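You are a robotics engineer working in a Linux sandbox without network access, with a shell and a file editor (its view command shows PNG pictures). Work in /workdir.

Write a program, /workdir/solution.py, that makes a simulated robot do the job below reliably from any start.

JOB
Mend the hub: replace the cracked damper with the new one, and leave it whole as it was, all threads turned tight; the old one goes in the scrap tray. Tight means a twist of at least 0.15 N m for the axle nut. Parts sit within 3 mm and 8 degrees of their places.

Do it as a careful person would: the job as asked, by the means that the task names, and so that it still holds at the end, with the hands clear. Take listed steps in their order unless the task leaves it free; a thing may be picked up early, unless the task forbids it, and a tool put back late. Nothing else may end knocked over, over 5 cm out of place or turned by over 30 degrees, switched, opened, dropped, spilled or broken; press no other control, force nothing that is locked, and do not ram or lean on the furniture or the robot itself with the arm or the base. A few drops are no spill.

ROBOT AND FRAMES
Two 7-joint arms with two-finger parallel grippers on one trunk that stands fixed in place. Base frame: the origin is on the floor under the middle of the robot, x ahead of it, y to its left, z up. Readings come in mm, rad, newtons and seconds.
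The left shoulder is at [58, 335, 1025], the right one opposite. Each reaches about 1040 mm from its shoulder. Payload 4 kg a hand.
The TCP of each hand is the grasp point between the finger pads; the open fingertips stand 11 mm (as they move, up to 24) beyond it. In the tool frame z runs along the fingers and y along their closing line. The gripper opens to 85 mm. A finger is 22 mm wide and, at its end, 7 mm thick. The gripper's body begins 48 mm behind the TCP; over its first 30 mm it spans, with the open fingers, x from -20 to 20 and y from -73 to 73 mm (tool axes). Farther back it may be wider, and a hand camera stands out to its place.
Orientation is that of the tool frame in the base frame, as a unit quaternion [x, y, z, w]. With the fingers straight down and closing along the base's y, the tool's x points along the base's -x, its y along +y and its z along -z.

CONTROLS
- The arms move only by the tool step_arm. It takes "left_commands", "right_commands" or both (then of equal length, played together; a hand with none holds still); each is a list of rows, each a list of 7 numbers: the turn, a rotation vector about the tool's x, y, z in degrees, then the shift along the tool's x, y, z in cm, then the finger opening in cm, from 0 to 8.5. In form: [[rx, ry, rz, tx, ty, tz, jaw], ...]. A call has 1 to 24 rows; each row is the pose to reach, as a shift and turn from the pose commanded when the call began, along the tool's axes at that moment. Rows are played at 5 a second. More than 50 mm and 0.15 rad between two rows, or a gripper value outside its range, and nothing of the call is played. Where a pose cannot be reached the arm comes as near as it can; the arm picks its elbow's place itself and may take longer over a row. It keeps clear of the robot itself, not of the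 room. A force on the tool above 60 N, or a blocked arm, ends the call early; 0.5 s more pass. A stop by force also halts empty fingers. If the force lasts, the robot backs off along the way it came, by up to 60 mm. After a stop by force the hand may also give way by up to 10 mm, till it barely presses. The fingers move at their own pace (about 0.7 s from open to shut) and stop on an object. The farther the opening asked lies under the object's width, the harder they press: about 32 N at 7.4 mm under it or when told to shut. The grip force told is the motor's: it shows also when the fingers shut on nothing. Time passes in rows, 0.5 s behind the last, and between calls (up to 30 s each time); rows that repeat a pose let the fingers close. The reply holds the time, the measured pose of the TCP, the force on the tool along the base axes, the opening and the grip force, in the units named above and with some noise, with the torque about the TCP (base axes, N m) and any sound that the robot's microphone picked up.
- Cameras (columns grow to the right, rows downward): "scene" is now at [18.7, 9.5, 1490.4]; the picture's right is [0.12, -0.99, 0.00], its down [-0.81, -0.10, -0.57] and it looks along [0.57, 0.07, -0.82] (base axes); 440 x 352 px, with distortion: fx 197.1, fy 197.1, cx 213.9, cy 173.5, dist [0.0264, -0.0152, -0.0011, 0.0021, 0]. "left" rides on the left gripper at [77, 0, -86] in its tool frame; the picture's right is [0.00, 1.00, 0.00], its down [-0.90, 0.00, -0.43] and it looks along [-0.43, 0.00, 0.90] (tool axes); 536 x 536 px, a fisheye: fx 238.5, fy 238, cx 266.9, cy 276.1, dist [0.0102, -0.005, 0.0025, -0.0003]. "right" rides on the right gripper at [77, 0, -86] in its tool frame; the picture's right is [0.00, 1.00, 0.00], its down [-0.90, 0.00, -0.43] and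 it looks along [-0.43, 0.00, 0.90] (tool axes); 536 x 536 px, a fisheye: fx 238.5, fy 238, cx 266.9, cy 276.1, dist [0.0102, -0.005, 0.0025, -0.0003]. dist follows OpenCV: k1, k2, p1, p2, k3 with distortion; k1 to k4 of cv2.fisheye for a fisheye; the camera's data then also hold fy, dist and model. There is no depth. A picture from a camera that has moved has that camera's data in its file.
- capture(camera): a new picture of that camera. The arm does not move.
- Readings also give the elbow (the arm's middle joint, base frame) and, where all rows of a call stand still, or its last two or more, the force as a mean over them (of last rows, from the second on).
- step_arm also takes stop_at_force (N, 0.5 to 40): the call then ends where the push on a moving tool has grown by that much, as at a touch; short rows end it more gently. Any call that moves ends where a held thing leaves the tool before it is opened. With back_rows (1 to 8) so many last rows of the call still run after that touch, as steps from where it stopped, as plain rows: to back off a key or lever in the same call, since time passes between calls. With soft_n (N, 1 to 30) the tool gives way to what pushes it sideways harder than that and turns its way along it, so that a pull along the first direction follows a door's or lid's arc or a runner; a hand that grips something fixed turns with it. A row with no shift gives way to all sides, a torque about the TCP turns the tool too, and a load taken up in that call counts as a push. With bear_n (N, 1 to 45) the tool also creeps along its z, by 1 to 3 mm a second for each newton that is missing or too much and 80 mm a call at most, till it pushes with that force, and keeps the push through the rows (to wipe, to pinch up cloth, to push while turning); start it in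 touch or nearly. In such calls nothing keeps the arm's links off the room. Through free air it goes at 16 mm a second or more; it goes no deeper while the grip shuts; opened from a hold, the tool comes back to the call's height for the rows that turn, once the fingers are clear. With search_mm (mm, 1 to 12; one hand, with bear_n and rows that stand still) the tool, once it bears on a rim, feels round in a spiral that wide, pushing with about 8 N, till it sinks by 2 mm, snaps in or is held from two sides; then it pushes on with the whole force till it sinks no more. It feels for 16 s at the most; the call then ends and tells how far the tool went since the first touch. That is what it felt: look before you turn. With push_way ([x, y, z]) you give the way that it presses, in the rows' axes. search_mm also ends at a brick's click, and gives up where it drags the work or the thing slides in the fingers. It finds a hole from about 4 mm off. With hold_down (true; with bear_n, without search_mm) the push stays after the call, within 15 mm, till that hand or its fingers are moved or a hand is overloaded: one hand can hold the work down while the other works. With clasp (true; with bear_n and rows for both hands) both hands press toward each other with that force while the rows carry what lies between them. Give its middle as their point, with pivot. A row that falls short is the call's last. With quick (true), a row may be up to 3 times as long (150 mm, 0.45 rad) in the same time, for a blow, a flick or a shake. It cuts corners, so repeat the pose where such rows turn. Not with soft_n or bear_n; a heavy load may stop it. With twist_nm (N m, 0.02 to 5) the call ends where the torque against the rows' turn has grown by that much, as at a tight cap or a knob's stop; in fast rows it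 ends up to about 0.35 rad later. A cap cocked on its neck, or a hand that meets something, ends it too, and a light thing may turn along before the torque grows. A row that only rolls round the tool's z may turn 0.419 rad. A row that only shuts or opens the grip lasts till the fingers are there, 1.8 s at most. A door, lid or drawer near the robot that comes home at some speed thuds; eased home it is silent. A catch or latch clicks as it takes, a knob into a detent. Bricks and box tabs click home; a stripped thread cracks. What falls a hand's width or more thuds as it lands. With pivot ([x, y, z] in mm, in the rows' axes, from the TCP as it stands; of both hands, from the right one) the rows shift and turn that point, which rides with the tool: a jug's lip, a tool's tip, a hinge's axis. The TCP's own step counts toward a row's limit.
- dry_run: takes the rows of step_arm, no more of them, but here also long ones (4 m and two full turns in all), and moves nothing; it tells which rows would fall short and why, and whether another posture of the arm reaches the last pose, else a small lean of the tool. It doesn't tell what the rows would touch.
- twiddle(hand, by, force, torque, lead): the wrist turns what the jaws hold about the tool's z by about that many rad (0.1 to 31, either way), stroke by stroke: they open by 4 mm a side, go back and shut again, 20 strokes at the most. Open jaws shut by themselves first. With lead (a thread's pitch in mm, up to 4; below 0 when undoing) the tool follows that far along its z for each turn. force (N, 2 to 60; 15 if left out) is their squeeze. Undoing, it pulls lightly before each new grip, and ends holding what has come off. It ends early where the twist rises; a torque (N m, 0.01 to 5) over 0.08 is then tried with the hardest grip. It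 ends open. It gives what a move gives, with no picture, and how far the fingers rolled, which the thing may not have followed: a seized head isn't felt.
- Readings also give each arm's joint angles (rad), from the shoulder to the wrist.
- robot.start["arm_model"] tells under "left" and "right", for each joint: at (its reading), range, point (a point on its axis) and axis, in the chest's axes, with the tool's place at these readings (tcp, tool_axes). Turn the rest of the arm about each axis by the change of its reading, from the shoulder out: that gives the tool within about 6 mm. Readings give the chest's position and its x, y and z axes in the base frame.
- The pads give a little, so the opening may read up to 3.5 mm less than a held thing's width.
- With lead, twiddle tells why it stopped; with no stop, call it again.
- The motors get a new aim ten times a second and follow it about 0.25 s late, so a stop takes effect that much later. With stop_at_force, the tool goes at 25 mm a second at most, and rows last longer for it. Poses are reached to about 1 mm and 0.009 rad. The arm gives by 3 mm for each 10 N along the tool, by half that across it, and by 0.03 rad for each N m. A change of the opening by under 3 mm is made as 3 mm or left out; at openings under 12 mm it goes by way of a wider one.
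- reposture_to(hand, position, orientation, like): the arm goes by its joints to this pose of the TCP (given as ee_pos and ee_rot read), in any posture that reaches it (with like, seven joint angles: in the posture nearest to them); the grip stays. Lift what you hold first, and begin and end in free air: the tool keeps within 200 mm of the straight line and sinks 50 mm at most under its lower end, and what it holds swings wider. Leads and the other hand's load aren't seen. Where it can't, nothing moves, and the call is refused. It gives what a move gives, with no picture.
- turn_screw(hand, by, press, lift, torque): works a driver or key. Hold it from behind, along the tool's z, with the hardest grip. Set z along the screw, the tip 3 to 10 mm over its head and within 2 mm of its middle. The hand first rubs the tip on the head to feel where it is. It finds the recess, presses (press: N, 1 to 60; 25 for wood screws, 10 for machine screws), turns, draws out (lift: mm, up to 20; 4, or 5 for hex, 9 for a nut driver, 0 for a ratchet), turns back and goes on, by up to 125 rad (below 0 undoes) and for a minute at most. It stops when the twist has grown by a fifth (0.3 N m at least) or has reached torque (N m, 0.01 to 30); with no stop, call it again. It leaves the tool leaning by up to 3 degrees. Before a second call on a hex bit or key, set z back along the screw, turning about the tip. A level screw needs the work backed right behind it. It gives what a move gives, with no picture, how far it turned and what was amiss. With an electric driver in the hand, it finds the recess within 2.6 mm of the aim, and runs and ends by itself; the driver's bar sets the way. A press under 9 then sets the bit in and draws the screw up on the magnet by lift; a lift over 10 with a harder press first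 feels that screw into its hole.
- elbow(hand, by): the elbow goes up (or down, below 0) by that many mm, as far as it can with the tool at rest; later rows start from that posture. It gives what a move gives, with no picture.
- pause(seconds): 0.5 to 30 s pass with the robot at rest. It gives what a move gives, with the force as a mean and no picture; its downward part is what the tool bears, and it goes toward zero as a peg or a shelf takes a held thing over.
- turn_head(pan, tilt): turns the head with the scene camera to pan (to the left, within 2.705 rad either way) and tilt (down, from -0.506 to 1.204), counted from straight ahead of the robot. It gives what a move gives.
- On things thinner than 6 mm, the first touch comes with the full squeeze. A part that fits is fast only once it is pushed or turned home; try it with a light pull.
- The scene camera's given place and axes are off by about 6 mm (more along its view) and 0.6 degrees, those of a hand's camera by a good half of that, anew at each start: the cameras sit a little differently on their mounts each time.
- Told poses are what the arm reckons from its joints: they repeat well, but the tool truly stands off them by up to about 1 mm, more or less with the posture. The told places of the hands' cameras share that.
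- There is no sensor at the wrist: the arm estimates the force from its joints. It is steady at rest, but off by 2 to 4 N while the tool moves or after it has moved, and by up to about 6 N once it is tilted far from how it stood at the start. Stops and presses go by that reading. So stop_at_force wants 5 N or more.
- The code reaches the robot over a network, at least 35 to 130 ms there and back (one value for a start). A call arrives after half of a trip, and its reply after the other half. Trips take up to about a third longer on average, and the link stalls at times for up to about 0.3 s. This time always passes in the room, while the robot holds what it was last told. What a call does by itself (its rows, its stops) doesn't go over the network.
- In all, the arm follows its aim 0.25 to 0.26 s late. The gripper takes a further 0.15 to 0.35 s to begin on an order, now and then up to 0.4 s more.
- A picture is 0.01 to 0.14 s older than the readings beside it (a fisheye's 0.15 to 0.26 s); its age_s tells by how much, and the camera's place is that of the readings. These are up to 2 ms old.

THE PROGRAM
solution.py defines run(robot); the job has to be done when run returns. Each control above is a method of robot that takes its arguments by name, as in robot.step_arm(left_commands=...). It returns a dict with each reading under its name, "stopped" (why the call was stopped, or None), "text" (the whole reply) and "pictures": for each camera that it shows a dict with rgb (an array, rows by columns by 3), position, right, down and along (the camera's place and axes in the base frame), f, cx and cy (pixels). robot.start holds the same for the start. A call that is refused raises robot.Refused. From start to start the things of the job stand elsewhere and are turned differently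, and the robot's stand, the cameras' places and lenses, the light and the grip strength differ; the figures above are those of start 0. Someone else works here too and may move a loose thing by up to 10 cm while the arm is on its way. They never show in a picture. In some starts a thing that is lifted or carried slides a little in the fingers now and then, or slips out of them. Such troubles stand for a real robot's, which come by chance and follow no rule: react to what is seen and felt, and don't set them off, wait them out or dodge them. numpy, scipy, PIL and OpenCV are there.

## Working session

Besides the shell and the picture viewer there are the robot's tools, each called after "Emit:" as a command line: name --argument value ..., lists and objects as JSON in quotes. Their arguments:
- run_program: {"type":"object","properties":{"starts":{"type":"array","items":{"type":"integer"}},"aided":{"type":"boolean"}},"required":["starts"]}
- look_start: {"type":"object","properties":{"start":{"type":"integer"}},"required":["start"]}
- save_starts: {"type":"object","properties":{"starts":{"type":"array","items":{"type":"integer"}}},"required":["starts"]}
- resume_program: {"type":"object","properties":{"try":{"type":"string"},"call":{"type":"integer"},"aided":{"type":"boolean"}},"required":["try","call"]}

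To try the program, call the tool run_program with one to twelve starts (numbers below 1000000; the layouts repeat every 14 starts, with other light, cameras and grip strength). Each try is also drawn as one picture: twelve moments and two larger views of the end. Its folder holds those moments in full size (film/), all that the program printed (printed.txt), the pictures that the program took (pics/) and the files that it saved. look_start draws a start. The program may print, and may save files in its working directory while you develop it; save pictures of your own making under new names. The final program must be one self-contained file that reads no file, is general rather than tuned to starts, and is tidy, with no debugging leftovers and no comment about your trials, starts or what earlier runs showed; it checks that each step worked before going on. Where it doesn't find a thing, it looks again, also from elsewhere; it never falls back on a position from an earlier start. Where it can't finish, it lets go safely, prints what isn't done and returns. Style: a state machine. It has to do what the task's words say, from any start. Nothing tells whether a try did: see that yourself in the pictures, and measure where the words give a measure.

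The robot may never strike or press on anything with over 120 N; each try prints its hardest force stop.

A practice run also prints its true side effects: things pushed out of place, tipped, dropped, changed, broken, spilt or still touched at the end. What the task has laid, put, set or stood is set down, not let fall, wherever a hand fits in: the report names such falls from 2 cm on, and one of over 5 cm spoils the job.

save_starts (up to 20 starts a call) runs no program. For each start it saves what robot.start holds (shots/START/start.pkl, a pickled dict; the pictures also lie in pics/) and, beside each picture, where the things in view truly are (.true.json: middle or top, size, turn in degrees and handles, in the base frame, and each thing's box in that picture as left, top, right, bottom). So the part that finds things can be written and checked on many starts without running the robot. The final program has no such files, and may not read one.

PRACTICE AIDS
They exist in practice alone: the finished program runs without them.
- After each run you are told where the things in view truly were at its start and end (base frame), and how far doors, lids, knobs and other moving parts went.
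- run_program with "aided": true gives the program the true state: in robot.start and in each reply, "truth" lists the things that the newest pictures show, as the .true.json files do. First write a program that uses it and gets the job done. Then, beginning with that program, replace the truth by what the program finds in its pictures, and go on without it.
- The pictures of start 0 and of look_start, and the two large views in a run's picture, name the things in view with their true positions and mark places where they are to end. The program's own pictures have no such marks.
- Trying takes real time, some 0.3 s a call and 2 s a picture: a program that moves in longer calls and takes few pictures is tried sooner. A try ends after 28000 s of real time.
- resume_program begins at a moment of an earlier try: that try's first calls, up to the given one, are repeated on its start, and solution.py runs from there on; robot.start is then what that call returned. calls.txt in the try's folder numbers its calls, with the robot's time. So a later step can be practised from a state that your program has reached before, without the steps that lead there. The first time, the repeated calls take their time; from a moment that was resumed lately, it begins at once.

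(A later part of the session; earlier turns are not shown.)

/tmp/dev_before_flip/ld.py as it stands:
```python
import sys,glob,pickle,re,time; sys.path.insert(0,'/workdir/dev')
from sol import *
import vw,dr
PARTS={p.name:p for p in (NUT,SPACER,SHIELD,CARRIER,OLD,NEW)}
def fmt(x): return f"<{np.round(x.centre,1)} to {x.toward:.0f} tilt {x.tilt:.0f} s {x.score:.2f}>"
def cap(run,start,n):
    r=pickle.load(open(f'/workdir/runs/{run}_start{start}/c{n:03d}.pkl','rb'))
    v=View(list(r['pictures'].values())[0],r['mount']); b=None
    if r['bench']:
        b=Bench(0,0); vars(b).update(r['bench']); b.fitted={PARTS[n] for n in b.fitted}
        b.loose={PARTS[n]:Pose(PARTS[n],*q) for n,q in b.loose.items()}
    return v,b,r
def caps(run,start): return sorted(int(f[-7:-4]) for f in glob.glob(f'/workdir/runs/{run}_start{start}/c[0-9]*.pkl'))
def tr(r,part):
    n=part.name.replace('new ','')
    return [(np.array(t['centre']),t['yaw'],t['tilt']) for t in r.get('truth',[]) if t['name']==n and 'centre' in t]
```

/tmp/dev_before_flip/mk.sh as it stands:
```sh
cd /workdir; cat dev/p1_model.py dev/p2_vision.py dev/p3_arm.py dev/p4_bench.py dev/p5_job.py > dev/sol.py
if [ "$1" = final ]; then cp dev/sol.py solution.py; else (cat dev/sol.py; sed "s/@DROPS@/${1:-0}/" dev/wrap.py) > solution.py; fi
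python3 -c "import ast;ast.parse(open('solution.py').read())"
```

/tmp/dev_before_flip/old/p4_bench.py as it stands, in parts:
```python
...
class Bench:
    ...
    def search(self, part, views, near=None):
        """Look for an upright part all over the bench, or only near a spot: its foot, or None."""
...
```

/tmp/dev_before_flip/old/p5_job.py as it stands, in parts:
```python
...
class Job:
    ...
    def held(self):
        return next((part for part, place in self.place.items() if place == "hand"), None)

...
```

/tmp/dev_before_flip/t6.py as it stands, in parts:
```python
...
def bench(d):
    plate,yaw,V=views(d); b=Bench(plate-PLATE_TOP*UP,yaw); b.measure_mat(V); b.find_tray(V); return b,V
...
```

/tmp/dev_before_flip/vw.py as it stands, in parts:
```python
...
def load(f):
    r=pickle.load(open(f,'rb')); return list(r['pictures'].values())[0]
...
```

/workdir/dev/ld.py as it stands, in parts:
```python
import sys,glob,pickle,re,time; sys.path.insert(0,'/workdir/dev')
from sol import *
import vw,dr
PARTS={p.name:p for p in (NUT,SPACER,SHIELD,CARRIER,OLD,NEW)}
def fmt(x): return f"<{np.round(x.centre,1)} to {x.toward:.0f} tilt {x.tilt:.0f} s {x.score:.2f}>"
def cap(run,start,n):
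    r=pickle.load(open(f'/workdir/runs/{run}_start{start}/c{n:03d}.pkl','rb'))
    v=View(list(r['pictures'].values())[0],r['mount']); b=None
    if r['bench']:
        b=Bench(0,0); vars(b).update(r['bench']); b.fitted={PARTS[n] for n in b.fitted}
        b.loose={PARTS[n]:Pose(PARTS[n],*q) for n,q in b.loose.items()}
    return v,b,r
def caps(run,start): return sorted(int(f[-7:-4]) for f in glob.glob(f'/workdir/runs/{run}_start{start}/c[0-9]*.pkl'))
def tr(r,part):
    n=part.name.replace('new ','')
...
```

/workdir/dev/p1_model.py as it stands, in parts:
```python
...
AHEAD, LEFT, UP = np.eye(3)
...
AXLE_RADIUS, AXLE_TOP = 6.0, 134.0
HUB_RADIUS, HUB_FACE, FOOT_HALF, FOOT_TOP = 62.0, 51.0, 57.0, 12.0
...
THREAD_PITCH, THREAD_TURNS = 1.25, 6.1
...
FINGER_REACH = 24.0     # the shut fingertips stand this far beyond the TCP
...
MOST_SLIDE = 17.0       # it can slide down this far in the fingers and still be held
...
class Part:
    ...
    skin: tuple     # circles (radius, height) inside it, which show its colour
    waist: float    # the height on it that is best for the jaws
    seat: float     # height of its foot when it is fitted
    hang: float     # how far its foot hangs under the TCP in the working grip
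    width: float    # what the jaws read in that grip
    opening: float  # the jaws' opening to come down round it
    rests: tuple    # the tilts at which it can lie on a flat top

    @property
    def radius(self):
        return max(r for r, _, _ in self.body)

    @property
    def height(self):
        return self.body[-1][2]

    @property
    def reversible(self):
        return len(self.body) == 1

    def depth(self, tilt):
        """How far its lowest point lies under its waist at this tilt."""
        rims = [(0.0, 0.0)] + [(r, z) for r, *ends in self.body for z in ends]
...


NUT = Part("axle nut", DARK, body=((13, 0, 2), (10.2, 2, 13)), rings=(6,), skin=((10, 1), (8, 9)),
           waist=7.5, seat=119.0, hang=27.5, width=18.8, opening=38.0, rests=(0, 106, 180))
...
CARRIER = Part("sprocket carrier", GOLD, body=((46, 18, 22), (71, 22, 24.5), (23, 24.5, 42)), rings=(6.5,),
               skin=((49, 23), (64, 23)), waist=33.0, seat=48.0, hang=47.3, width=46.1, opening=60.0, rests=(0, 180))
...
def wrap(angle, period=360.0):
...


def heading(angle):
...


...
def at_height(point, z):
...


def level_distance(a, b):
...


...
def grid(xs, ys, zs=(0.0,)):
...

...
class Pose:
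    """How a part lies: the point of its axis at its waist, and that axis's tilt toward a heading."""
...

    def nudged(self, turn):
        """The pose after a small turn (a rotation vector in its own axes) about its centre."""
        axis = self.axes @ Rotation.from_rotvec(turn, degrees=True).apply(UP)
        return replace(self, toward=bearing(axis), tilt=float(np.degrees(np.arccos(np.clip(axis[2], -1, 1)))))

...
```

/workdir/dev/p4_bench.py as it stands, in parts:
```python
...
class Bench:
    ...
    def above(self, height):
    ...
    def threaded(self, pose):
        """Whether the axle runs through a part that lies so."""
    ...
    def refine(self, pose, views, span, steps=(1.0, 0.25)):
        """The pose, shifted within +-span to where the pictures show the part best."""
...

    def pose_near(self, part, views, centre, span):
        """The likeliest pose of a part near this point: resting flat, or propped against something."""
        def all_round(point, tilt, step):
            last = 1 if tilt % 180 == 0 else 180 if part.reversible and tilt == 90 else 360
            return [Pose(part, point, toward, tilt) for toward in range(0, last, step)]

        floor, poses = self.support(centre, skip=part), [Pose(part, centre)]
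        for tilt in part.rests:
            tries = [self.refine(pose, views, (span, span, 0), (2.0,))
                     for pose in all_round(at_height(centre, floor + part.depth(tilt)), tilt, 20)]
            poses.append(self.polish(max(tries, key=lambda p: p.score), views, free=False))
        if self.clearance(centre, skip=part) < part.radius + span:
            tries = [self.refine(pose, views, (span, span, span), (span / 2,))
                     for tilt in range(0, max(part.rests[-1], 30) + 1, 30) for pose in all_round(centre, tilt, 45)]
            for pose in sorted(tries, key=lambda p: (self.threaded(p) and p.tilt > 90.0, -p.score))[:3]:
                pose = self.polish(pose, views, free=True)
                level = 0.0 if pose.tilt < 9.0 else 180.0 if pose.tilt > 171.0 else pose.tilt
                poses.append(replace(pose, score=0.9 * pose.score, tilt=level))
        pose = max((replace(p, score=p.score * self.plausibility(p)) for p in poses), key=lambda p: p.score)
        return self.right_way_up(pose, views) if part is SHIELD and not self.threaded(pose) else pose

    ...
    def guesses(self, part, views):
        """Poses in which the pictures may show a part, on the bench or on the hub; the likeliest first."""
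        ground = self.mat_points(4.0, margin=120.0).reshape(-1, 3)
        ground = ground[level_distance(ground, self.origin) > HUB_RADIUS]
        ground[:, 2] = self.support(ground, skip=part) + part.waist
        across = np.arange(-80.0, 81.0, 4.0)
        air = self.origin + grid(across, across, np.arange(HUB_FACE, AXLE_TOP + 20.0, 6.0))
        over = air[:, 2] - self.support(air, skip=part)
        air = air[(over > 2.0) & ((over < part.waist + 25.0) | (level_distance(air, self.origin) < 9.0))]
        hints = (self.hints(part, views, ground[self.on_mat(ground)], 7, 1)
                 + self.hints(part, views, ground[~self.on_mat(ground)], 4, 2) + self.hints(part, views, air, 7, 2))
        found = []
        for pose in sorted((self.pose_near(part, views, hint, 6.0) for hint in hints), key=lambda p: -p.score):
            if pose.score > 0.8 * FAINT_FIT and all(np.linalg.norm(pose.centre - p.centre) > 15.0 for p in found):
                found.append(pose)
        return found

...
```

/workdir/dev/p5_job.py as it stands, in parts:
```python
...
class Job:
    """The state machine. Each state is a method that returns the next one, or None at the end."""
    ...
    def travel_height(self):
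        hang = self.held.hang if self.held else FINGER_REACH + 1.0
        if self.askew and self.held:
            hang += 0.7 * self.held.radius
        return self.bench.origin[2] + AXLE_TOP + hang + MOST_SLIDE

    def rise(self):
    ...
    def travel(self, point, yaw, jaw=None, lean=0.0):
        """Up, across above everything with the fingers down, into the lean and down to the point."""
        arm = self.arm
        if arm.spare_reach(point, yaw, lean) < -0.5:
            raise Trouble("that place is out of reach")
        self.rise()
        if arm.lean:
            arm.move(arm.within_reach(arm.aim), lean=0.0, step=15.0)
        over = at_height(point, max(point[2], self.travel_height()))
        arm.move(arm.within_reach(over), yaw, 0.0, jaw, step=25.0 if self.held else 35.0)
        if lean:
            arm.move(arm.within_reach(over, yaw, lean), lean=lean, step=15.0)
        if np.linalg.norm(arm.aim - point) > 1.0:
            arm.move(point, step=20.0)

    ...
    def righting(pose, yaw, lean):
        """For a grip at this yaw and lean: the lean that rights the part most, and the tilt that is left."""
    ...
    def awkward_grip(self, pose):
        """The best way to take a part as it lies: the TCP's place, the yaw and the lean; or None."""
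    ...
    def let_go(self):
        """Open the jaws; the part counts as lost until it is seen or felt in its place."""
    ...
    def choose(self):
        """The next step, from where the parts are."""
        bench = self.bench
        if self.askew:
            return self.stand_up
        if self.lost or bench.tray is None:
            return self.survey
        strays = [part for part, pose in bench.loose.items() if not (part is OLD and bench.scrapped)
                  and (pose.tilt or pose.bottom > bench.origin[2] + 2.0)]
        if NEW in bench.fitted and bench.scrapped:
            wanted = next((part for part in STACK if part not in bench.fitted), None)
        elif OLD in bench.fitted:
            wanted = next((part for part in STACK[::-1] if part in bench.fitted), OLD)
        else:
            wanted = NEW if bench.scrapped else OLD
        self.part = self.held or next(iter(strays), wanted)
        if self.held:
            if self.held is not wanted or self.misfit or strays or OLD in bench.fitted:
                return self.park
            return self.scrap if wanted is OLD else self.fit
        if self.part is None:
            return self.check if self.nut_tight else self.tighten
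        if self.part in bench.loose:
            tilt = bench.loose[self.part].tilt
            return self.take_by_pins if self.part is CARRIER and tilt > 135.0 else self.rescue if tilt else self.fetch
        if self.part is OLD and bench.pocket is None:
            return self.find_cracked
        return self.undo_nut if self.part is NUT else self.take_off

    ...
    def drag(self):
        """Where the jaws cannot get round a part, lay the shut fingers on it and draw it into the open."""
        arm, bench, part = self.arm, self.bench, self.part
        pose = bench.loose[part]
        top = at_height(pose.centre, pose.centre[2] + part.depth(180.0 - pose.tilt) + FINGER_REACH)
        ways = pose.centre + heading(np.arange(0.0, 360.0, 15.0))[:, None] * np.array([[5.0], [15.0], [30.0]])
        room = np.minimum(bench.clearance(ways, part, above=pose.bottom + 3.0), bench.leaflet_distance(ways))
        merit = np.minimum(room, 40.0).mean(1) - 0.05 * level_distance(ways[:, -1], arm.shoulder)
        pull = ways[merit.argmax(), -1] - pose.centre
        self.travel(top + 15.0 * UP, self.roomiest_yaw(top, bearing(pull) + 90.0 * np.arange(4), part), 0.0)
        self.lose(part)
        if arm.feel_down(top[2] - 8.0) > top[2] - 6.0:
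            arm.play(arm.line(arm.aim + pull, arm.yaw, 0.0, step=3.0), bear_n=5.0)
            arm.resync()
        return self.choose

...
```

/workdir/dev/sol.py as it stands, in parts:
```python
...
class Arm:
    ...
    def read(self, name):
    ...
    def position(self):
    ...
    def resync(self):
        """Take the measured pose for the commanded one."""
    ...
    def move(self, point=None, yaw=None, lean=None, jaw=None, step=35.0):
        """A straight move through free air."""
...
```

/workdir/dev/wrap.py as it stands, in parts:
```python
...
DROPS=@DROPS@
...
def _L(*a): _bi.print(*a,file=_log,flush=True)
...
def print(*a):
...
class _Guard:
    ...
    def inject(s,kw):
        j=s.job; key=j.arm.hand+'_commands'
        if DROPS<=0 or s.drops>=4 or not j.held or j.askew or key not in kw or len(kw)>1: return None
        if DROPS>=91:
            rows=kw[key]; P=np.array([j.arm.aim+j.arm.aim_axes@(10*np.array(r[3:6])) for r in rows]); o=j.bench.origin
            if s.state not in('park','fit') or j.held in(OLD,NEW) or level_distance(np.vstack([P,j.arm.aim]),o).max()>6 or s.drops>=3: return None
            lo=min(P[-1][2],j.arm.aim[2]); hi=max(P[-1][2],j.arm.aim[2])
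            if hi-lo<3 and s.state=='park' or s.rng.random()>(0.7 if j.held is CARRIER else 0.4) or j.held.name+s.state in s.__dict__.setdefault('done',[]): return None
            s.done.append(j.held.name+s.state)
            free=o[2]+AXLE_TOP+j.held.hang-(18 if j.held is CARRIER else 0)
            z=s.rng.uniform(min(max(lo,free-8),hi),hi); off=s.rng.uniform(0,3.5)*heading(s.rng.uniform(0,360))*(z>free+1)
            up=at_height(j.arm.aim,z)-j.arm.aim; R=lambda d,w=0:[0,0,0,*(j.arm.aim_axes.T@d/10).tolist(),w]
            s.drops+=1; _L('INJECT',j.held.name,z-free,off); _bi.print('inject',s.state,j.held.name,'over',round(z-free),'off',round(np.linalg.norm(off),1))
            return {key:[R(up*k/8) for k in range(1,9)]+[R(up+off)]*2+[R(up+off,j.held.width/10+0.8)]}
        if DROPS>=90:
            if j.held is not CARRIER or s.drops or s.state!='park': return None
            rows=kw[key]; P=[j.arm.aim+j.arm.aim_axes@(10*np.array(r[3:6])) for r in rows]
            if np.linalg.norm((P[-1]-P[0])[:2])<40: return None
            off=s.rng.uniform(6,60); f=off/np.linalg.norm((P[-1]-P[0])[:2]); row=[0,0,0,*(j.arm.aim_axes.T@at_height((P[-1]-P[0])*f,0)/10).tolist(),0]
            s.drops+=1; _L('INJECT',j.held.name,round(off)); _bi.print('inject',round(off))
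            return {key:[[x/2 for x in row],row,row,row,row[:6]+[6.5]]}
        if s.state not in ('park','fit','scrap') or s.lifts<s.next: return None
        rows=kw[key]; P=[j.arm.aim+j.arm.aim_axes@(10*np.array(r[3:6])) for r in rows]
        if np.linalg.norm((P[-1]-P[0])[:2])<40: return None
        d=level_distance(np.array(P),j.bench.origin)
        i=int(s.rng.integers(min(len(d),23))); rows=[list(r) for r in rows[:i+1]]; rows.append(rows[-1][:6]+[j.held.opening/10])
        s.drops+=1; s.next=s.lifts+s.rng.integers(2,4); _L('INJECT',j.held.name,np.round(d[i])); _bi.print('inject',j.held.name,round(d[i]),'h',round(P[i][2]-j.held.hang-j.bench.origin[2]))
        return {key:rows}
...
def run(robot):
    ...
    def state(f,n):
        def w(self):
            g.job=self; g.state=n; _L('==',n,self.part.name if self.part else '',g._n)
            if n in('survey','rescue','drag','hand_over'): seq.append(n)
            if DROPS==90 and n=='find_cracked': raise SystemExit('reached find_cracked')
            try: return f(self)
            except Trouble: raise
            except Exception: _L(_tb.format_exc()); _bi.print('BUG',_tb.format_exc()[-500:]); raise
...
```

```bash
cd /workdir && python3 - <<'E'
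def sub(f,a,b):
    s=open(f).read(); assert s.count(a)==1,(f,a,s.count(a)); open(f,'w').write(s.replace(a,b))
M,B,J='dev/p1_model.py','dev/p4_bench.py','dev/p5_job.py'
sub(M,'''    def nudged(self, turn):''','''    @property
    def top(self):
        return self.centre[2] + self.part.depth(180.0 - self.tilt)

    def nudged(self, turn):''')
sub(J,'''        hang = self.held.hang if self.held else FINGER_REACH + 1.0
        if self.askew and self.held:
            hang += 0.7 * self.held.radius
        return self.bench.origin[2] + AXLE_TOP + hang + MOST_SLIDE
''','''        """Where the hand and its load clear everything; a missing carrier may stand on its rim on the hub."""
        hang = self.held.hang if self.held else FINGER_REACH + 1.0
        if self.askew and self.held:
            hang += 0.7 * self.held.radius
        hub = self.bench.origin[2] + (HUB_FACE + 2 * CARRIER.radius if CARRIER in self.lost else AXLE_TOP)
        return max([hub, *(pose.top for pose in self.bench.loose.values())]) + hang + MOST_SLIDE
''')
sub(J,"top = at_height(pose.centre, pose.centre[2] + part.depth(180.0 - pose.tilt) + FINGER_REACH)","top = at_height(pose.centre, pose.top + FINGER_REACH)")
sub(J,'''        arm = self.arm
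        self.held = part
        self.bench.fitted.discard(part)
        self.bench.loose.pop(part, None)
        arm.move(arm.aim + 20.0 * UP, step=5.0)
        if not arm.gripping:
            raise''','''        arm, start = self.arm, self.arm.position[2]
        self.held = part
        self.bench.fitted.discard(part)
        self.bench.loose.pop(part, None)
        arm.move(arm.aim + 20.0 * UP, step=5.0)
        if not arm.gripping or arm.position[2] < start + 3.0:
            self.let_go()
            raise''')
sub(J,'''        if self.part in bench.loose:
            tilt = bench.loose[self.part].tilt
''','''        if self.part is NUT and NUT in bench.loose and bench.threaded(bench.loose[NUT]):
            self.nut_turns = THREAD_TURNS       # it has dropped onto the axle, where the thread catches it
        elif self.part in bench.loose:
            tilt = bench.loose[self.part].tilt
''')
sub(B,'''    def pose_near(self''','''    def propped_carrier(self, views):
        """The place where the pictures best show the carrier on its rim, leaning against the axle's tip."""
        poses, flange = [], CARRIER.waist - CARRIER.body[0][1]
        for toward, tilt, _ in grid(np.arange(0.0, 360.0, 15.0), (45.0, 55.0, 65.0, 75.0)):
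            height, (cos, sin, _) = HUB_FACE + CARRIER.depth(tilt), heading(tilt)
            centre = self.above(height) + (AXLE_RADIUS + (flange + (AXLE_TOP - height) * cos) / sin) * heading(toward)
            poses.append(self.refine(Pose(CARRIER, centre, toward, tilt), views, (4, 4, 4), (2.0,)))
        return max(poses, key=lambda p: p.score).centre

    def pose_near(self''')
sub(B,'''        found = []
        for pose in sorted(''','''        hints += [self.propped_carrier(views)] if part is CARRIER else []
        found = []
        for pose in sorted(''')
W='dev/wrap.py'
sub(W,"        if DROPS>=91:\n","""        if DROPS==92:
            rows=kw[key]; P=np.array([j.arm.aim+j.arm.aim_axes@(10*np.array(r[3:6])) for r in rows]); o=j.bench.origin
            if s.state!='park' or j.held is not CARRIER or s.drops or level_distance(P[-1],o)<40: return None
            free=o[2]+AXLE_TOP+j.held.hang-18; z=free+s.rng.uniform(20,35); off=s.rng.uniform(1.5,9)*heading(s.rng.uniform(0,360))
            up=at_height(j.arm.aim,z)-j.arm.aim; R=lambda d,w=0:[0,0,0,*(j.arm.aim_axes.T@d/10).tolist(),w]
            s.drops+=1; _L('INJECT',j.held.name,z-free,off); _bi.print('inject',s.state,j.held.name,'over',round(z-free),'off',round(np.linalg.norm(off),1))
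            return {key:[R(up*k/3) for k in range(1,4)]+[R(up+off)]*2+[R(up+off,j.held.width/10+0.8)]}
        if DROPS>=91:
""")
sub(W,"if DROPS==90 and n==","if DROPS in(90,92) and n==")
E
sh dev/mk.sh 92
cat > dev/t17.py <<'E'
import sys; sys.path.insert(0,'/workdir/dev')
from ld import *
for ns in ((167,169,171),(173,175,177)):
    vs=[cap('049',4,n) for n in ns]; b=vs[0][1]; views=[v for v,_,_ in vs]; t=time.time()
    print(b.propped_carrier(views),time.time()-t)
    g=b.guesses(CARRIER,views); print([fmt(p) for p in g[:3]])
st=pickle.load(open('/workdir/shots/4/start.pkl','rb'))
class R: start=st
j=Job(R); j.arm,j.helper=j.arms[::-1]; j.bench=b; j.arm.reading=vs[-1][2]['state']; j.arm.resync()
for toward in range(0,360,30):
    p=replace(g[0],toward=toward,centre=at_height(b.origin,g[0].centre[2])+33*heading(toward)); b.loose[CARRIER]=p
    r=j.awkward_grip(p); print(toward,r and (np.round(r[0]),r[1:],j.righting(p,*r[1:])))
E
timeout 300 python3 dev/t17.py | sed 's/np.float64//g'
```

```text
[560.15753511 -54.59456232 863.29666467] 0.44900941848754883
[]
[560.15753511 -52.59456232 861.29666467] 0.6573374271392822
['<[559.2 -53.1 858.8] to -170 tilt 61 s 0.28>', '<[565.2 -47.1 818.3] to 10 tilt 119 s 0.16>', '<[568.2 -37.1 829.3] to 7 tilt 119 s 0.16>']
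0 (array([633., -47., 875.]), ((180.0), (-10.0)), ((50.0), (0.9398189480188535)))
30 (array([628., -27., 875.]), ((210.0), (-10.0)), ((50.0), (0.9398189480188535)))
60 (array([613., -12., 875.]), ((240.0), (-10.0)), ((50.0), (0.9398189480187966)))
90 (array([592.,  -2., 872.]), ((90.0), (25.0)), ((-20.0), (15.939818948018832)))
120 (array([570.,  -8., 872.]), ((120.0), (25.0)), ((-20.0), (15.939818948018832)))
150 (array([553., -25., 872.]), ((150.0), (25.0)), ((-20.0), (15.939818948018832)))
180 (array([547., -47., 872.]), ((180.0), (25.0)), ((-20.0), (15.939818948018832)))
210 (array([553., -69., 872.]), ((210.0), (25.0)), ((-20.0), (15.939818948018832)))
240 (array([570., -86., 872.]), ((240.0), (25.0)), ((-20.0), (15.939818948018818)))
270 (array([592., -92., 872.]), ((270.0), (25.0)), ((-20.0), (15.939818948018832)))
300 (array([615., -86., 872.]), ((300.0), (25.0)), ((-20.0), (15.939818948018818)))
330 (array([630., -69., 873.]), ((510.0), (-20.0)), ((40.0), (0.9398189480188535)))
```

Emit:
run_program --starts '[0,2,4,5,7,9,10,12]' --aided true

```text
start 0: the program ran to its end; ended at 1808 s after 620 calls; force stops 0; side effects: none; picture: runs/050_start0/film.png
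truly, at the start (base frame, mm): damper middle [526.0, 91.0, 752.0], turned -132.0 degrees; sprocket carrier middle [627.0, -12.0, 809.0], turned -45.0 degrees; dust shield middle [627.0, -12.0, 835.0], turned -45.0 degrees; axle spacer middle [627.0, -12.0, 850.0], turned -45.0 degrees; axle nut middle [627.0, -12.0, 866.0], turned -45.0 degrees; scrap tray top [497.0, -68.0, 744.0], turned 79.0 degrees; scrap tray middle [497.0, -68.0, 753.0], turned 79.0 degrees
truly, at the end (base frame, mm): damper middle [660.0, -12.0, 790.0], turned -45.0 degrees; damper middle [627.0, 21.0, 790.0], turned -45.0 degrees; damper middle [526.0, 91.0, 752.0], turned -132.0 degrees; damper middle [627.0, -45.0, 790.0], turned -45.0 degrees; sprocket carrier middle [610.0, -188.0, 761.0], turned -46.0 degrees; dust shield middle [455.0, 60.0, 745.0], turned -45.0 degrees; axle spacer middle [408.0, -22.0, 749.0], turned -46.0 degrees; axle nut middle [669.0, -151.0, 747.0], turned -152.0 degrees; cracked damper middle [594.0, -12.0, 790.0], turned -45.0 degrees; scrap tray top [497.0, -68.0, 744.0], turned 79.0 degrees
inject park sprocket carrier over 29 off 7.1
survey: not found: axle nut
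rescue: the jaws did not shut on the axle nut
undo_nut: the nut does not come off
rescue: the fingers came down on something at the axle nut
Not done: the new damper is not fitted; the sprocket carrier is not fitted; the dust shield is not f
calls 620 real 1058 surveys 6 rescues 3 drags 0 flips 1

start 2: the program ran to its end; ended at 774 s after 259 calls; force stops 0; side effects: none; picture: runs/050_start2/film.png
truly, at the start (base frame, mm): damper middle [600.0, -24.0, 752.0], turned 86.0 degrees; sprocket carrier middle [663.0, 94.0, 809.0], turned -45.0 degrees; dust shield middle [663.0, 94.0, 835.0], turned -45.0 degrees; axle spacer middle [663.0, 94.0, 850.0], turned -45.0 degrees; axle nut middle [663.0, 94.0, 866.0], turned -45.0 degrees; scrap tray top [516.0, 58.0, 744.0], turned 133.0 degrees; scrap tray middle [516.0, 58.0, 753.0], turned 133.0 degrees
truly, at the end (base frame, mm): damper middle [695.0, 94.0, 790.0], turned -45.0 degrees; damper middle [662.0, 127.0, 790.0], turned -45.0 degrees; damper middle [600.0, -24.0, 752.0], turned 86.0 degrees; damper middle [663.0, 61.0, 790.0], turned -45.0 degrees; sprocket carrier middle [739.0, -99.0, 761.0], turned 115.0 degrees; dust shield middle [574.0, -79.0, 745.0], turned 30.0 degrees; axle spacer middle [671.0, -39.0, 749.0], turned -62.0 degrees; axle nut middle [630.0, -89.0, 747.0], turned 148.0 degrees; cracked damper middle [630.0, 94.0, 790.0], turned -45.0 degrees; scrap tray top [516.0, 58.0, 744.0], turned 133.0 degrees
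inject park sprocket carrier over 21 off 7.8
take_by_pins: the left arm fell short
Not done: the new damper is not fitted; the sprocket carrier is not fitted; the dust shield is not f
calls 259 real 494 surveys 9 rescues 0 drags 0 flips 0

start 4: the program ran to its end; ended at 937 s after 339 calls; force stops 0; side effects: none; picture: runs/050_start4/film.png
truly, at the start (base frame, mm): damper middle [500.0, -110.0, 752.0], turned -64.0 degrees; sprocket carrier middle [592.0, -48.0, 809.0], turned -45.0 degrees; dust shield middle [592.0, -48.0, 835.0], turned -45.0 degrees; axle nut middle [592.0, -48.0, 866.0], turned -45.0 degrees; scrap tray top [455.0, -6.0, 744.0], turned 45.0 degrees; scrap tray middle [455.0, -6.0, 753.0], turned 45.0 degrees; leaflet middle [740.0, 84.0, 873.0], turned -46.0 degrees
truly, at the end (base frame, mm): damper middle [625.0, -48.0, 790.0], turned -45.0 degrees; damper middle [592.0, -14.0, 790.0], turned -45.0 degrees; damper middle [500.0, -110.0, 752.0], turned -64.0 degrees; damper middle [592.0, -81.0, 790.0], turned -45.0 degrees; sprocket carrier middle [561.0, -226.0, 761.0], turned -88.0 degrees; dust shield middle [430.0, -142.0, 745.0], turned -60.0 degrees; axle spacer middle [657.0, -155.0, 749.0], turned -120.0 degrees; axle nut middle [540.0, 68.0, 747.0], turned 0.0 degrees; cracked damper middle [558.0, -48.0, 790.0], turned -45.0 degrees; scrap tray top [455.0, -6.0, 744.0], turned 45.0 degrees; scrap tray middle [455.0, -6.0, 753.0], turned 45.0 degrees; leaflet middle [740.0, 84.0, 873.0], turned -46.0 degrees; red tape measure middle [892.0, -161.0, 749.0], turned -20.0 degrees
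inject park sprocket carrier over 35 off 6.1
survey: not found: sprocket carrier
reached find_cracked
calls 339 real 627 surveys 3 rescues 1 drags 0 flips 0

start 5: the program ran to its end; ended at 940 s after 317 calls; force stops 0; side effects: none; picture: runs/050_start5/film.png
truly, at the start (base frame, mm): damper middle [520.0, -24.0, 752.0], turned 35.0 degrees; sprocket carrier middle [627.0, -83.0, 809.0], turned -45.0 degrees; dust shield middle [627.0, -83.0, 835.0], turned -45.0 degrees; axle nut middle [627.0, -83.0, 866.0], turned -45.0 degrees; scrap tray top [690.0, -221.0, 744.0], turned -127.0 degrees
truly, at the end (base frame, mm): damper middle [520.0, -24.0, 752.0], turned 35.0 degrees; damper middle [627.0, -116.0, 790.0], turned -45.0 degrees; sprocket carrier middle [607.0, -79.0, 857.0], turned -64.0 degrees; dust shield middle [571.0, -277.0, 745.0], turned -90.0 degrees; axle spacer middle [568.0, 31.0, 749.0], turned 0.0 degrees; axle nut middle [578.0, -199.0, 747.0], turned -180.0 degrees; scrap tray top [690.0, -221.0, 744.0], turned -127.0 degrees
inject park sprocket carrier over 24 off 7.8
survey: not found: sprocket carrier
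Not done: the new damper is not fitted; the sprocket carrier is not fitted; the dust shield is not f
calls 317 real 667 surveys 2 rescues 0 drags 0 flips 0

start 7: the program ran to its end; ended at 1155 s after 437 calls; force stops 0; side effects: rh carrier on the floor; rh shield on the floor; picture: runs/050_start7/film.png
truly, at the start (base frame, mm): damper middle [576.0, -25.0, 752.0], turned -105.0 degrees; sprocket carrier middle [698.0, -83.0, 809.0], turned -45.0 degrees; dust shield middle [698.0, -83.0, 835.0], turned -45.0 degrees; axle spacer middle [698.0, -83.0, 850.0], turned -45.0 degrees; axle nut middle [698.0, -83.0, 866.0], turned -45.0 degrees; scrap tray top [615.0, -217.0, 744.0], turned -4.0 degrees; scrap tray middle [615.0, -217.0, 753.0], turned -4.0 degrees
truly, at the end (base frame, mm): damper middle [731.0, -83.0, 790.0], turned -45.0 degrees; damper middle [698.0, -50.0, 790.0], turned -45.0 degrees; damper middle [576.0, -25.0, 752.0], turned -105.0 degrees; damper middle [698.0, -116.0, 790.0], turned -45.0 degrees; sprocket carrier middle [989.0, -50.0, 21.0], turned -179.0 degrees; axle spacer middle [729.0, -216.0, 749.0], turned -130.0 degrees; axle nut middle [618.0, 31.0, 747.0], turned 0.0 degrees; cracked damper middle [665.0, -83.0, 790.0], turned -45.0 degrees; scrap tray top [611.0, -235.0, 744.0], turned -5.0 degrees
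inject park sprocket carrier over 30 off 6.9
survey: not found: sprocket carrier, dust shield
Not done: the new damper is not fitted; the sprocket carrier is not fitted; the dust shield is not f
calls 437 real 779 surveys 2 rescues 0 drags 0 flips 0

start 9: the program ran to its end; ended at 487 s after 128 calls; force stops 0; side effects: none; picture: runs/050_start9/film.png
truly, at the start (base frame, mm): damper middle [571.0, -177.0, 752.0], turned -154.0 degrees; sprocket carrier middle [627.0, -12.0, 809.0], turned -45.0 degrees; dust shield middle [627.0, -12.0, 835.0], turned -45.0 degrees; axle spacer middle [627.0, -12.0, 850.0], turned -45.0 degrees; axle nut middle [627.0, -12.0, 866.0], turned -45.0 degrees; scrap tray top [486.0, -82.0, 744.0], turned -9.0 degrees; scrap tray middle [486.0, -82.0, 753.0], turned -9.0 degrees; leaflet middle [784.0, 122.0, 873.0], turned -45.0 degrees
truly, at the end (base frame, mm): damper middle [660.0, -12.0, 790.0], turned -45.0 degrees; damper middle [627.0, 21.0, 790.0], turned -45.0 degrees; damper middle [571.0, -177.0, 752.0], turned -154.0 degrees; damper middle [627.0, -45.0, 790.0], turned -44.0 degrees; sprocket carrier middle [483.0, 67.0, 761.0], turned -158.0 degrees; dust shield middle [376.0, -17.0, 745.0], turned -44.0 degrees; axle spacer middle [701.0, -118.0, 749.0], turned -120.0 degrees; axle nut middle [637.0, -146.0, 747.0], turned -30.0 degrees; cracked damper middle [594.0, -12.0, 790.0], turned -45.0 degrees; scrap tray top [486.0, -82.0, 744.0], turned -9.0 degrees; scrap tray middle [486.0, -82.0, 753.0], turned -9.0 degrees; leaflet middle [784.0, 122.0, 873.0], turned -45.0 degrees
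inject park sprocket carrier over 30 off 4.5
reached find_cracked
calls 128 real 270 surveys 2 rescues 1 drags 0 flips 0

start 10: the program ran to its end; ended at 547 s after 153 calls; force stops 0; side effects: none; picture: runs/050_start10/film.png
truly, at the start (base frame, mm): damper middle [636.0, -190.0, 752.0], turned -27.0 degrees; sprocket carrier middle [627.0, -12.0, 809.0], turned -45.0 degrees; dust shield middle [627.0, -12.0, 835.0], turned -45.0 degrees; axle spacer middle [627.0, -12.0, 850.0], turned -45.0 degrees; axle nut middle [627.0, -12.0, 866.0], turned -45.0 degrees; scrap tray top [543.0, 74.0, 744.0], turned 24.0 degrees; scrap tray middle [543.0, 74.0, 753.0], turned 24.0 degrees
truly, at the end (base frame, mm): damper middle [660.0, -12.0, 790.0], turned -45.0 degrees; damper middle [627.0, 21.0, 790.0], turned -45.0 degrees; damper middle [636.0, -190.0, 752.0], turned -27.0 degrees; damper middle [627.0, -45.0, 790.0], turned -45.0 degrees; sprocket carrier middle [414.0, -20.0, 761.0], turned -149.0 degrees; dust shield middle [692.0, -128.0, 745.0], turned -111.0 degrees; axle spacer middle [515.0, -72.0, 749.0], turned -25.0 degrees; axle nut middle [575.0, -126.0, 747.0], turned 180.0 degrees; cracked damper middle [594.0, -12.0, 790.0], turned -45.0 degrees; scrap tray top [543.0, 74.0, 744.0], turned 24.0 degrees; scrap tray middle [543.0, 74.0, 753.0], turned 24.0 degrees; leaflet middle [785.0, 113.0, 873.0], turned -48.0 degrees
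park: stopped in row 4 (right hand): the held thing left the tool
inject park sprocket carrier over 20 off 4.6
reached find_cracked
calls 153 real 330 surveys 3 rescues 1 drags 0 flips 0

start 12: the program ran to its end; ended at 472 s after 128 calls; force stops 0; side effects: none; picture: runs/050_start12/film.png
truly, at the start (base frame, mm): damper middle [504.0, -54.0, 752.0], turned 29.0 degrees; sprocket carrier middle [592.0, 94.0, 809.0], turned -45.0 degrees; dust shield middle [592.0, 94.0, 835.0], turned -45.0 degrees; axle spacer middle [592.0, 94.0, 850.0], turned -45.0 degrees; axle nut middle [592.0, 94.0, 866.0], turned -45.0 degrees; scrap tray top [423.0, 50.0, 744.0], turned 26.0 degrees; scrap tray middle [423.0, 50.0, 753.0], turned 26.0 degrees
truly, at the end (base frame, mm): damper middle [625.0, 94.0, 790.0], turned -45.0 degrees; damper middle [592.0, 127.0, 790.0], turned -45.0 degrees; damper middle [504.0, -54.0, 752.0], turned 29.0 degrees; damper middle [592.0, 61.0, 790.0], turned -45.0 degrees; sprocket carrier middle [513.0, 212.0, 761.0], turned -82.0 degrees; dust shield middle [659.0, -26.0, 745.0], turned -30.0 degrees; axle spacer middle [564.0, -107.0, 749.0], turned -45.0 degrees; axle nut middle [583.0, -41.0, 747.0], turned 120.0 degrees; cracked damper middle [559.0, 94.0, 790.0], turned -45.0 degrees; scrap tray top [423.0, 50.0, 744.0], turned 26.0 degrees; leaflet middle [737.0, 223.0, 873.0], turned -43.0 degrees; scrap tray middle [423.0, 50.0, 753.0], turned 26.0 degrees
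inject park sprocket carrier over 21 off 2.8
reached find_cracked
calls 128 real 269 surveys 2 rescues 1 drags 0 flips 0
```

```bash
cd /workdir && cat > dev/ev.py <<'E'
import sys,re
run,s=sys.argv[1:3]; what=sys.argv[3:] or ['sprocket carrier']; last={}; on=False; k=0
for l in open(f'/workdir/runs/{run}_start{s}/log.txt'):
    l=l.rstrip(); on|='INJECT' in l
    if not on: continue
    out=None
    if ' capture ' in l:
        for w in what:
            m=re.search(r"\('%s', ([^)]*)\)"%w,l)
            if m and m.group(1)!=last.get(w): last[w]=m.group(1); out=(out or '')+l.split()[0]+' '+w[-7:]+' '+m.group(1)+' '
    elif l.startswith(('==','PRINT')) or 'second look' in l or 'awkward' in l: out=l[:120].replace('sprocket ','')
    elif 'guesses' in l: out=l.replace('sprocket carrier ','')[:125]
    if out and k<int(__import__('os').environ.get('N',22)): print(out); k+=1
E
for s in 4 5 7 2; do echo "--- $s"; N=17 python3 dev/ev.py 050 $s; done; echo --- 0; N=40 python3 dev/ev.py 050 0 'sprocket carrier' 'axle nut'
```

```text
--- 4
PRINT park: the held thing left the tool (injected)
== recover carrier 82
== survey carrier 85
87 carrier [583.0, -39.0, 869.0], -76.0, 76 
   . guesses  -> () 10.8s
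   . guesses  -> (<[572.8 -31.7 865.8] to 144 tilt 73 s 0.23>, <[585.3 -39.1 851.4] to -39 tilt 108 s 0.21>, <[598.3 -24.1 84
   . second look <carrier [577.8 -33.7 865.8] to 141 tilt 75 s 0.21>
   . second look <carrier [579.8 -43.1 852.4] to 135 tilt 60 s 0.14>
   . second look <carrier [598.3 -27.1 851.9] to -42 tilt 104 s 0.15>
   . guesses  -> (<[589.3 -46.6 868.9] to -39 tilt 105 s 0.21>, <[585.3 -38.1 844.4] to -39 tilt 102 s 0.19>, <[574.9 -31.8 8
   . second look <carrier [590.3 -41.1 866.9] to -39 tilt 107 s 0.19>
   . second look <carrier [588.3 -39.6 846.9] to -39 tilt 105 s 0.19>
   . second look <carrier [580.4 -34.3 864.3] to 141 tilt 90 s 0.16>
   . guesses  -> (<[548.5 149.2 776.9] to -40 tilt 141 s 0.24>, <[558.3   9.4 852.9] to -23 tilt 136 s 0.23>, <[514.6  83.7 7
   . second look <carrier [553.5 138.7 748.4] to 0 tilt 180 s 0.03>
   . second look <carrier [564.8   5.9 851.9] to -102 tilt 90 s 0.09>
   . second look <carrier [520.1  74.2 775.9] to 135 tilt 168 s 0.04>
--- 5
PRINT park: the held thing left the tool (injected)
== recover carrier 83
== survey carrier 86
88 carrier [607.0, -79.0, 857.0], -64.0, 65 
   . guesses  -> (<[598.1 -76.9 859. ] to 166 tilt 64 s 0.25>) 12.8s
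   . second look <carrier [597.1 -76.9 860. ] to 166 tilt 64 s 0.26>
   . guesses  -> (<[597.1 -77.4 859. ] to 166 tilt 64 s 0.24>) 12.1s
   . second look <carrier [597.6 -76.9 860. ] to 166 tilt 64 s 0.25>
   . guesses  -> (<[597.6 -77.4 860. ] to 166 tilt 64 s 0.24>) 11.4s
   . second look <carrier [599.1 -77.9 855. ] to 166 tilt 61 s 0.21>
   . guesses  -> (<[597.1 -75.9 859.5] to 163 tilt 67 s 0.23>) 10.1s
   . second look <carrier [598.1 -76.9 858.5] to 166 tilt 64 s 0.25>
   . guesses  -> (<[599.1 -76.4 859. ] to 166 tilt 64 s 0.33>, <[ 773.3 -101.4  775.5] to 180 tilt 150 s 0.18>, <[616.2 -91.9
   . second look <carrier [597.6 -76.4 862.5] to 166 tilt 67 s 0.25>
   . second look <carrier [ 782.3 -104.9  773. ] to 0 tilt 0 s 0.05>
   . second look <carrier [619.2 -89.4 867.5] to -19 tilt 113 s 0.14>
   . guesses  -> (<[603.6 -81.4 859. ] to 0 tilt 123 s 0.16>) 10.5s
--- 7
PRINT park: the held thing left the tool (injected)
== recover carrier 82
== survey carrier 86
88 carrier [958.0, -244.0, 65.0], 152.0, 53 
90 carrier [989.0, -50.0, 21.0], -179.0, 180 
   . guesses  -> (<[ 615.9 -250.8  781.6] to -102 tilt 33 s 0.16>) 11.9s
   . second look <carrier [ 616.9 -250.3  753.1] to 0 tilt 180 s 0.11>
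   . guesses  -> (<dust shield [ 980.4 -199.8  760.1] to 312 tilt 90 s 0.20>, <dust shield [ 969.6 -184.5  760.1] to 334 tilt
   . second look <dust shield [ 984.4 -197.8  746.1] to 0 tilt 180 s 0.21>
   . second look <dust shield [ 977.6 -191.5  760.1] to 63 tilt 90 s 0.20>
   . guesses  -> (<[ 607.7 -244.1  779.6] to -135 tilt 30 s 0.16>) 10.9s
   . second look <carrier [ 616.2 -249.6  753.1] to 0 tilt 180 s 0.11>
   . guesses  -> (<dust shield [ 983.7 -199.7  760.1] to 120 tilt 90 s 0.21>, <dust shield [735.7  38.4 760.1] to 40 tilt 90 
   . second look <dust shield [ 994.2 -201.2  760.1] to 355 tilt 90 s 0.22>
   . second look <dust shield [741.7  34.9 760.1] to 223 tilt 90 s 0.21>
   . second look <dust shield [ 971.6 -197.5  760.1] to 12 tilt 90 s 0.18>
   . guesses  -> () 12.1s
--- 2
PRINT park: the held thing left the tool (injected)
== recover carrier 84
== survey carrier 87
89 carrier [691.0, 49.0, 829.0], -86.0, 56 
91 carrier [739.0, -99.0, 761.0], 115.0, 180 
   . guesses  -> (<[ 738.  -102.5  749.2] to 0 tilt 180 s 0.22>) 9.0s
   . second look <carrier [ 740.5 -101.5  749.2] to 0 tilt 180 s 0.45>
== take_by_pins carrier 99
PRINT take_by_pins: the left arm fell short
== recover carrier 104
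== survey carrier 106
   . guesses  -> (<[ 740.3 -100.7  749.2] to 0 tilt 180 s 0.44>, <[731.8 -97.7 765.7] to 164 tilt 180 s 0.30>, <[ 717.2 -101.
   . second look <carrier [ 739.8 -100.7  749.2] to 0 tilt 180 s 0.45>
== take_by_pins carrier 118
PRINT take_by_pins: the left arm fell short
== recover carrier 123
== survey carrier 125
--- 0
PRINT park: the held thing left the tool (injected)
== recover carrier 83
== survey carrier 86
88 carrier [698.0, -192.0, 761.0], 98.0, 180 88 xle nut [669.0, -151.0, 747.0], -152.0, 0 
   . guesses  -> (<[ 699.6 -193.3  748.7] to 0 tilt 180 s 0.41>, <[ 694.6 -180.7  769.7] to 166 tilt 166 s 0.27>, <[ 696.  -2
   . second look <carrier [ 698.6 -192.3  748.7] to 0 tilt 180 s 0.37>
== take_by_pins carrier 98
== hand_over carrier 106
== take_back carrier 115
117 carrier [387.0, -177.0, 1146.0], -149.0, 2 
== dismiss_helper carrier 121
== park carrier 124
134 carrier [610.0, -188.0, 761.0], -46.0, 0 
== survey carrier 134
   . guesses  -> (<[ 611.4 -187.4  772.7] to 0 tilt 0 s 0.38>, <[ 633.9 -187.4  748.7] to 0 tilt 180 s 0.23>, <[ 626.4 -201.5
   . second look <carrier [ 611.4 -187.4  772.7] to 0 tilt 0 s 0.38>
   . guesses  -> (<axle nut [684.6  47.3 751. ] to 226 tilt 106 s 0.33>, <axle nut [552.3 -28.4 763. ] to 29 tilt 106 s 0.26>
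   . second look <axle nut [695.1  55.8 760.5] to 42 tilt 75 s 0.20>
   . second look <axle nut [552.8 -34.4 756. ] to 12 tilt 108 s 0.21>
   . second look <axle nut [696.4 -19.3 759.2] to 0 tilt 0 s 0.18>
   . guesses  -> (<axle nut [329.2  -6.2 751. ] to 255 tilt 106 s 0.26>, <axle nut [628.2 -44.  809.2] to 0 tilt 0 s 0.25>, <
   . second look <axle nut [336.7   1.8 751. ] to 303 tilt 106 s 0.17>
   . second look <axle nut [631.2 -41.  803.2] to -153 tilt 170 s 0.20>
   . second look <axle nut [657.7 -10.  809.2] to 0 tilt 0 s 0.20>
   . guesses  -> (<axle nut [690.7  -8.6 763. ] to 243 tilt 106 s 0.31>, <axle nut [644.2  -7.5 820.2] to 45 tilt 180 s 0.27>
   . second look <axle nut [693.7 -17.1 757.2] to 0 tilt 180 s 0.19>
   . second look <axle nut [653.2  -8.5 814.7] to -10 tilt 144 s 0.17>
   . second look <axle nut [627.2 -12.5 798.2] to -108 tilt 16 s 0.26>
   . guesses  -> (<axle nut [643.2 -29.5 815.7] to 80 tilt 147 s 0.27>, <axle nut [434.   85.6 747.2] to 0 tilt 0 s 0.26>, <a
   . second look <axle nut [633.2 -39.5 805.7] to 22 tilt 157 s 0.16>
   . second look <axle nut [423.5  86.6 751. ] to 326 tilt 106 s 0.17>
   . second look <axle nut [415.3  79.6 751. ] to 134 tilt 106 s 0.15>
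   . guesses  -> (<axle nut [613.7 -37.5 812.2] to -35 tilt 117 s 0.30>, <axle nut [609.7   8.5 819.2] to -12 tilt 152 s 0.30
   . second look <axle nut [624.7 -45.5 803.7] to 11 tilt 158 s 0.19>
   . second look <axle nut [620.7   2.  815.7] to 99 tilt 108 s 0.21>
   . second look <axle nut [614.7  21.5 816.7] to -60 tilt 154 s 0.14>
   . guesses  -> (<axle nut [675.7 -12.5 816.7] to 118 tilt 156 s 0.29>, <axle nut [551.  -52.4 751. ] to 317 tilt 106 s 0.25
   . second look <axle nut [666.2 -11.  805.7] to -92 tilt 152 s 0.18>
   . second look <axle nut [550.5 -49.4 751. ] to 349 tilt 106 s 0.17>
   . second look <axle nut [632.7  24.  812.7] to -127 tilt 138 s 0.16>
```

```bash
cd /workdir && awk '/INJECT/{f=1} f' runs/050_start0/log.txt | grep -v "capture\|step_arm" | cut -c1-170 | head -42; python3 - <<'E'
import sys; sys.path.insert(0,'/workdir/dev')
from ld import *
for n in caps('050',0):
    if 85<n<150:
        v,b,r=cap('050',0,n); print(n,{p.name[-6:]:np.round(q.centre[:2]).tolist() for p,q in b.loose.items()},r['lost'])
E
```

```text
INJECT sprocket carrier 28.6671245028557 [ 6.21340783 -3.38929651  0.        ]
PRINT park: the held thing left the tool (injected)
== recover sprocket carrier 83
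== survey sprocket carrier 86
   . find_tray  -> True 0.2s
   . guesses  -> (<sprocket carrier [ 699.6 -193.3  748.7] to 0 tilt 180 s 0.41>, <sprocket carrier [ 694.6 -180.7  769.7] to 166 tilt 166 s 0.27>, <sprocket carrier [ 69
   . second look <sprocket carrier [ 698.6 -192.3  748.7] to 0 tilt 180 s 0.37>
   . note (<sprocket carrier [ 698.6 -192.3  748.7] to 0 tilt 180 s 0.37>) -> None 0.0s
== take_by_pins sprocket carrier 98
   . fit_sprocket  -> ([ 697.9 -192.1  759.7], 8.00, 0.64) 0.0s
   . feel_down (780.70) -> 780.50 0.0s
   . lift (sprocket carrier) -> None 0.0s
== hand_over sprocket carrier 106
108 reposture_to left 442.8 [403.2, 13.8, 1150.2] F [-0.1, -3.4, -4.9] Tz -0.11 w 50.5 0.1 j [-0.01, 2.14, -1.58, 1.56, 0.98] el [227.0, 334.0, 1411.0] []
== take_back sprocket carrier 115
   . fit_sprocket  -> ([ 387.6 -177.1 1148.6], 31.00, 0.38) 1.3s
   . feel_down (1173.40) -> 1174.10 0.0s
== dismiss_helper sprocket carrier 121
124 reposture_to left 485.0 [353.0, 385.0, 1150.2] F [-1.0, -2.1, -0.4] Tz -0.01 w 29.9 0.0 j [-0.12, 1.56, -0.0, 1.62, 0.02] el [44.0, 331.0, 1445.0] []
== park sprocket carrier 124
   . feel_down (804.00) -> 804.10 0.0s
   . feel_down (782.00) -> 788.80 0.0s
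   . fit_sprocket  -> ([ 611.1 -187.1  764.2], -0.60, 0.71) 0.0s
   . see_standing (V, sprocket carrier, [ 610.2 -187.6  739.7], 8.00) -> <sprocket carrier [ 611.1 -187.1  772.7] to 44 tilt 0 s 0.71> 0.0s
   . set_down ([ 610.2 -187.6  739.7]) -> V 0.1s
== survey sprocket carrier 134
   . find_tray  -> True 0.2s
   . guesses  -> (<sprocket carrier [ 611.4 -187.4  772.7] to 0 tilt 0 s 0.38>, <sprocket carrier [ 633.9 -187.4  748.7] to 0 tilt 180 s 0.23>, <sprocket carrier [ 626.4 
   . second look <sprocket carrier [ 611.4 -187.4  772.7] to 0 tilt 0 s 0.38>
   . note (<sprocket carrier [ 611.4 -187.4  772.7] to 0 tilt 0 s 0.38>) -> None 0.0s
   . guesses  -> (<axle nut [684.6  47.3 751. ] to 226 tilt 106 s 0.33>, <axle nut [552.3 -28.4 763. ] to 29 tilt 106 s 0.26>, <axle nut [694.4 -21.3 759.7] to -9 tilt 90
   . second look <axle nut [695.1  55.8 760.5] to 42 tilt 75 s 0.20>
   . second look <axle nut [552.8 -34.4 756. ] to 12 tilt 108 s 0.21>
   . second look <axle nut [696.4 -19.3 759.2] to 0 tilt 0 s 0.18>
   . find_tray  -> True 0.2s
   . guesses  -> (<axle nut [329.2  -6.2 751. ] to 255 tilt 106 s 0.26>, <axle nut [628.2 -44.  809.2] to 0 tilt 0 s 0.25>, <axle nut [657.2 -10.5 809.2] to 0 tilt 0 s 0.
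   . second look <axle nut [336.7   1.8 751. ] to 303 tilt 106 s 0.17>
   . second look <axle nut [631.2 -41.  803.2] to -153 tilt 170 s 0.20>
   . second look <axle nut [657.7 -10.  809.2] to 0 tilt 0 s 0.20>
   . find_tray  -> True 0.2s
   . guesses  -> (<axle nut [690.7  -8.6 763. ] to 243 tilt 106 s 0.31>, <axle nut [644.2  -7.5 820.2] to 45 tilt 180 s 0.27>, <axle nut [627.2 -12.5 798.2] to 0 tilt 0 s
   . second look <axle nut [693.7 -17.1 757.2] to 0 tilt 180 s 0.19>
88 {'damper': [527.0, 92.0], 'le nut': [697.0, -117.0], 'spacer': [409.0, -22.0], 'shield': [455.0, 60.0]} ['sprocket carrier']
90 {'damper': [527.0, 92.0], 'le nut': [697.0, -117.0], 'spacer': [409.0, -22.0], 'shield': [455.0, 60.0]} ['sprocket carrier']
92 {'damper': [527.0, 92.0], 'le nut': [697.0, -117.0], 'spacer': [409.0, -22.0], 'shield': [455.0, 60.0]} ['sprocket carrier']
94 {'damper': [527.0, 92.0], 'le nut': [697.0, -117.0], 'spacer': [409.0, -22.0], 'shield': [455.0, 60.0]} ['sprocket carrier']
96 {'damper': [527.0, 92.0], 'le nut': [697.0, -117.0], 'spacer': [409.0, -22.0], 'shield': [455.0, 60.0]} ['sprocket carrier']
98 {'damper': [527.0, 92.0], 'le nut': [697.0, -117.0], 'spacer': [409.0, -22.0], 'shield': [455.0, 60.0]} ['sprocket carrier']
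101 {'damper': [527.0, 92.0], 'le nut': [697.0, -117.0], 'spacer': [409.0, -22.0], 'shield': [455.0, 60.0], 'arrier': [699.0, -192.0]} []
117 {'damper': [527.0, 92.0], 'le nut': [697.0, -117.0], 'spacer': [409.0, -22.0], 'shield': [455.0, 60.0]} ['sprocket carrier']
134 {'damper': [527.0, 92.0], 'le nut': [697.0, -117.0], 'spacer': [409.0, -22.0], 'shield': [455.0, 60.0]} ['sprocket carrier']
137 {'damper': [527.0, 92.0], 'le nut': [697.0, -117.0], 'spacer': [409.0, -22.0], 'shield': [455.0, 60.0]} ['sprocket carrier']
139 {'damper': [527.0, 92.0], 'le nut': [697.0, -117.0], 'spacer': [409.0, -22.0], 'shield': [455.0, 60.0]} ['sprocket carrier']
141 {'damper': [527.0, 92.0], 'le nut': [697.0, -117.0], 'spacer': [409.0, -22.0], 'shield': [455.0, 60.0]} ['sprocket carrier']
143 {'damper': [527.0, 92.0], 'spacer': [409.0, -22.0], 'shield': [455.0, 60.0]} ['sprocket carrier', 'axle nut']
145 {'damper': [527.0, 92.0], 'spacer': [409.0, -22.0], 'shield': [455.0, 60.0]} ['sprocket carrier', 'axle nut']
147 {'damper': [527.0, 92.0], 'spacer': [409.0, -22.0], 'shield': [455.0, 60.0]} ['sprocket carrier', 'axle nut']
149 {'damper': [527.0, 92.0], 'spacer': [409.0, -22.0], 'shield': [455.0, 60.0], 'arrier': [611.0, -187.0]} ['axle nut']
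```

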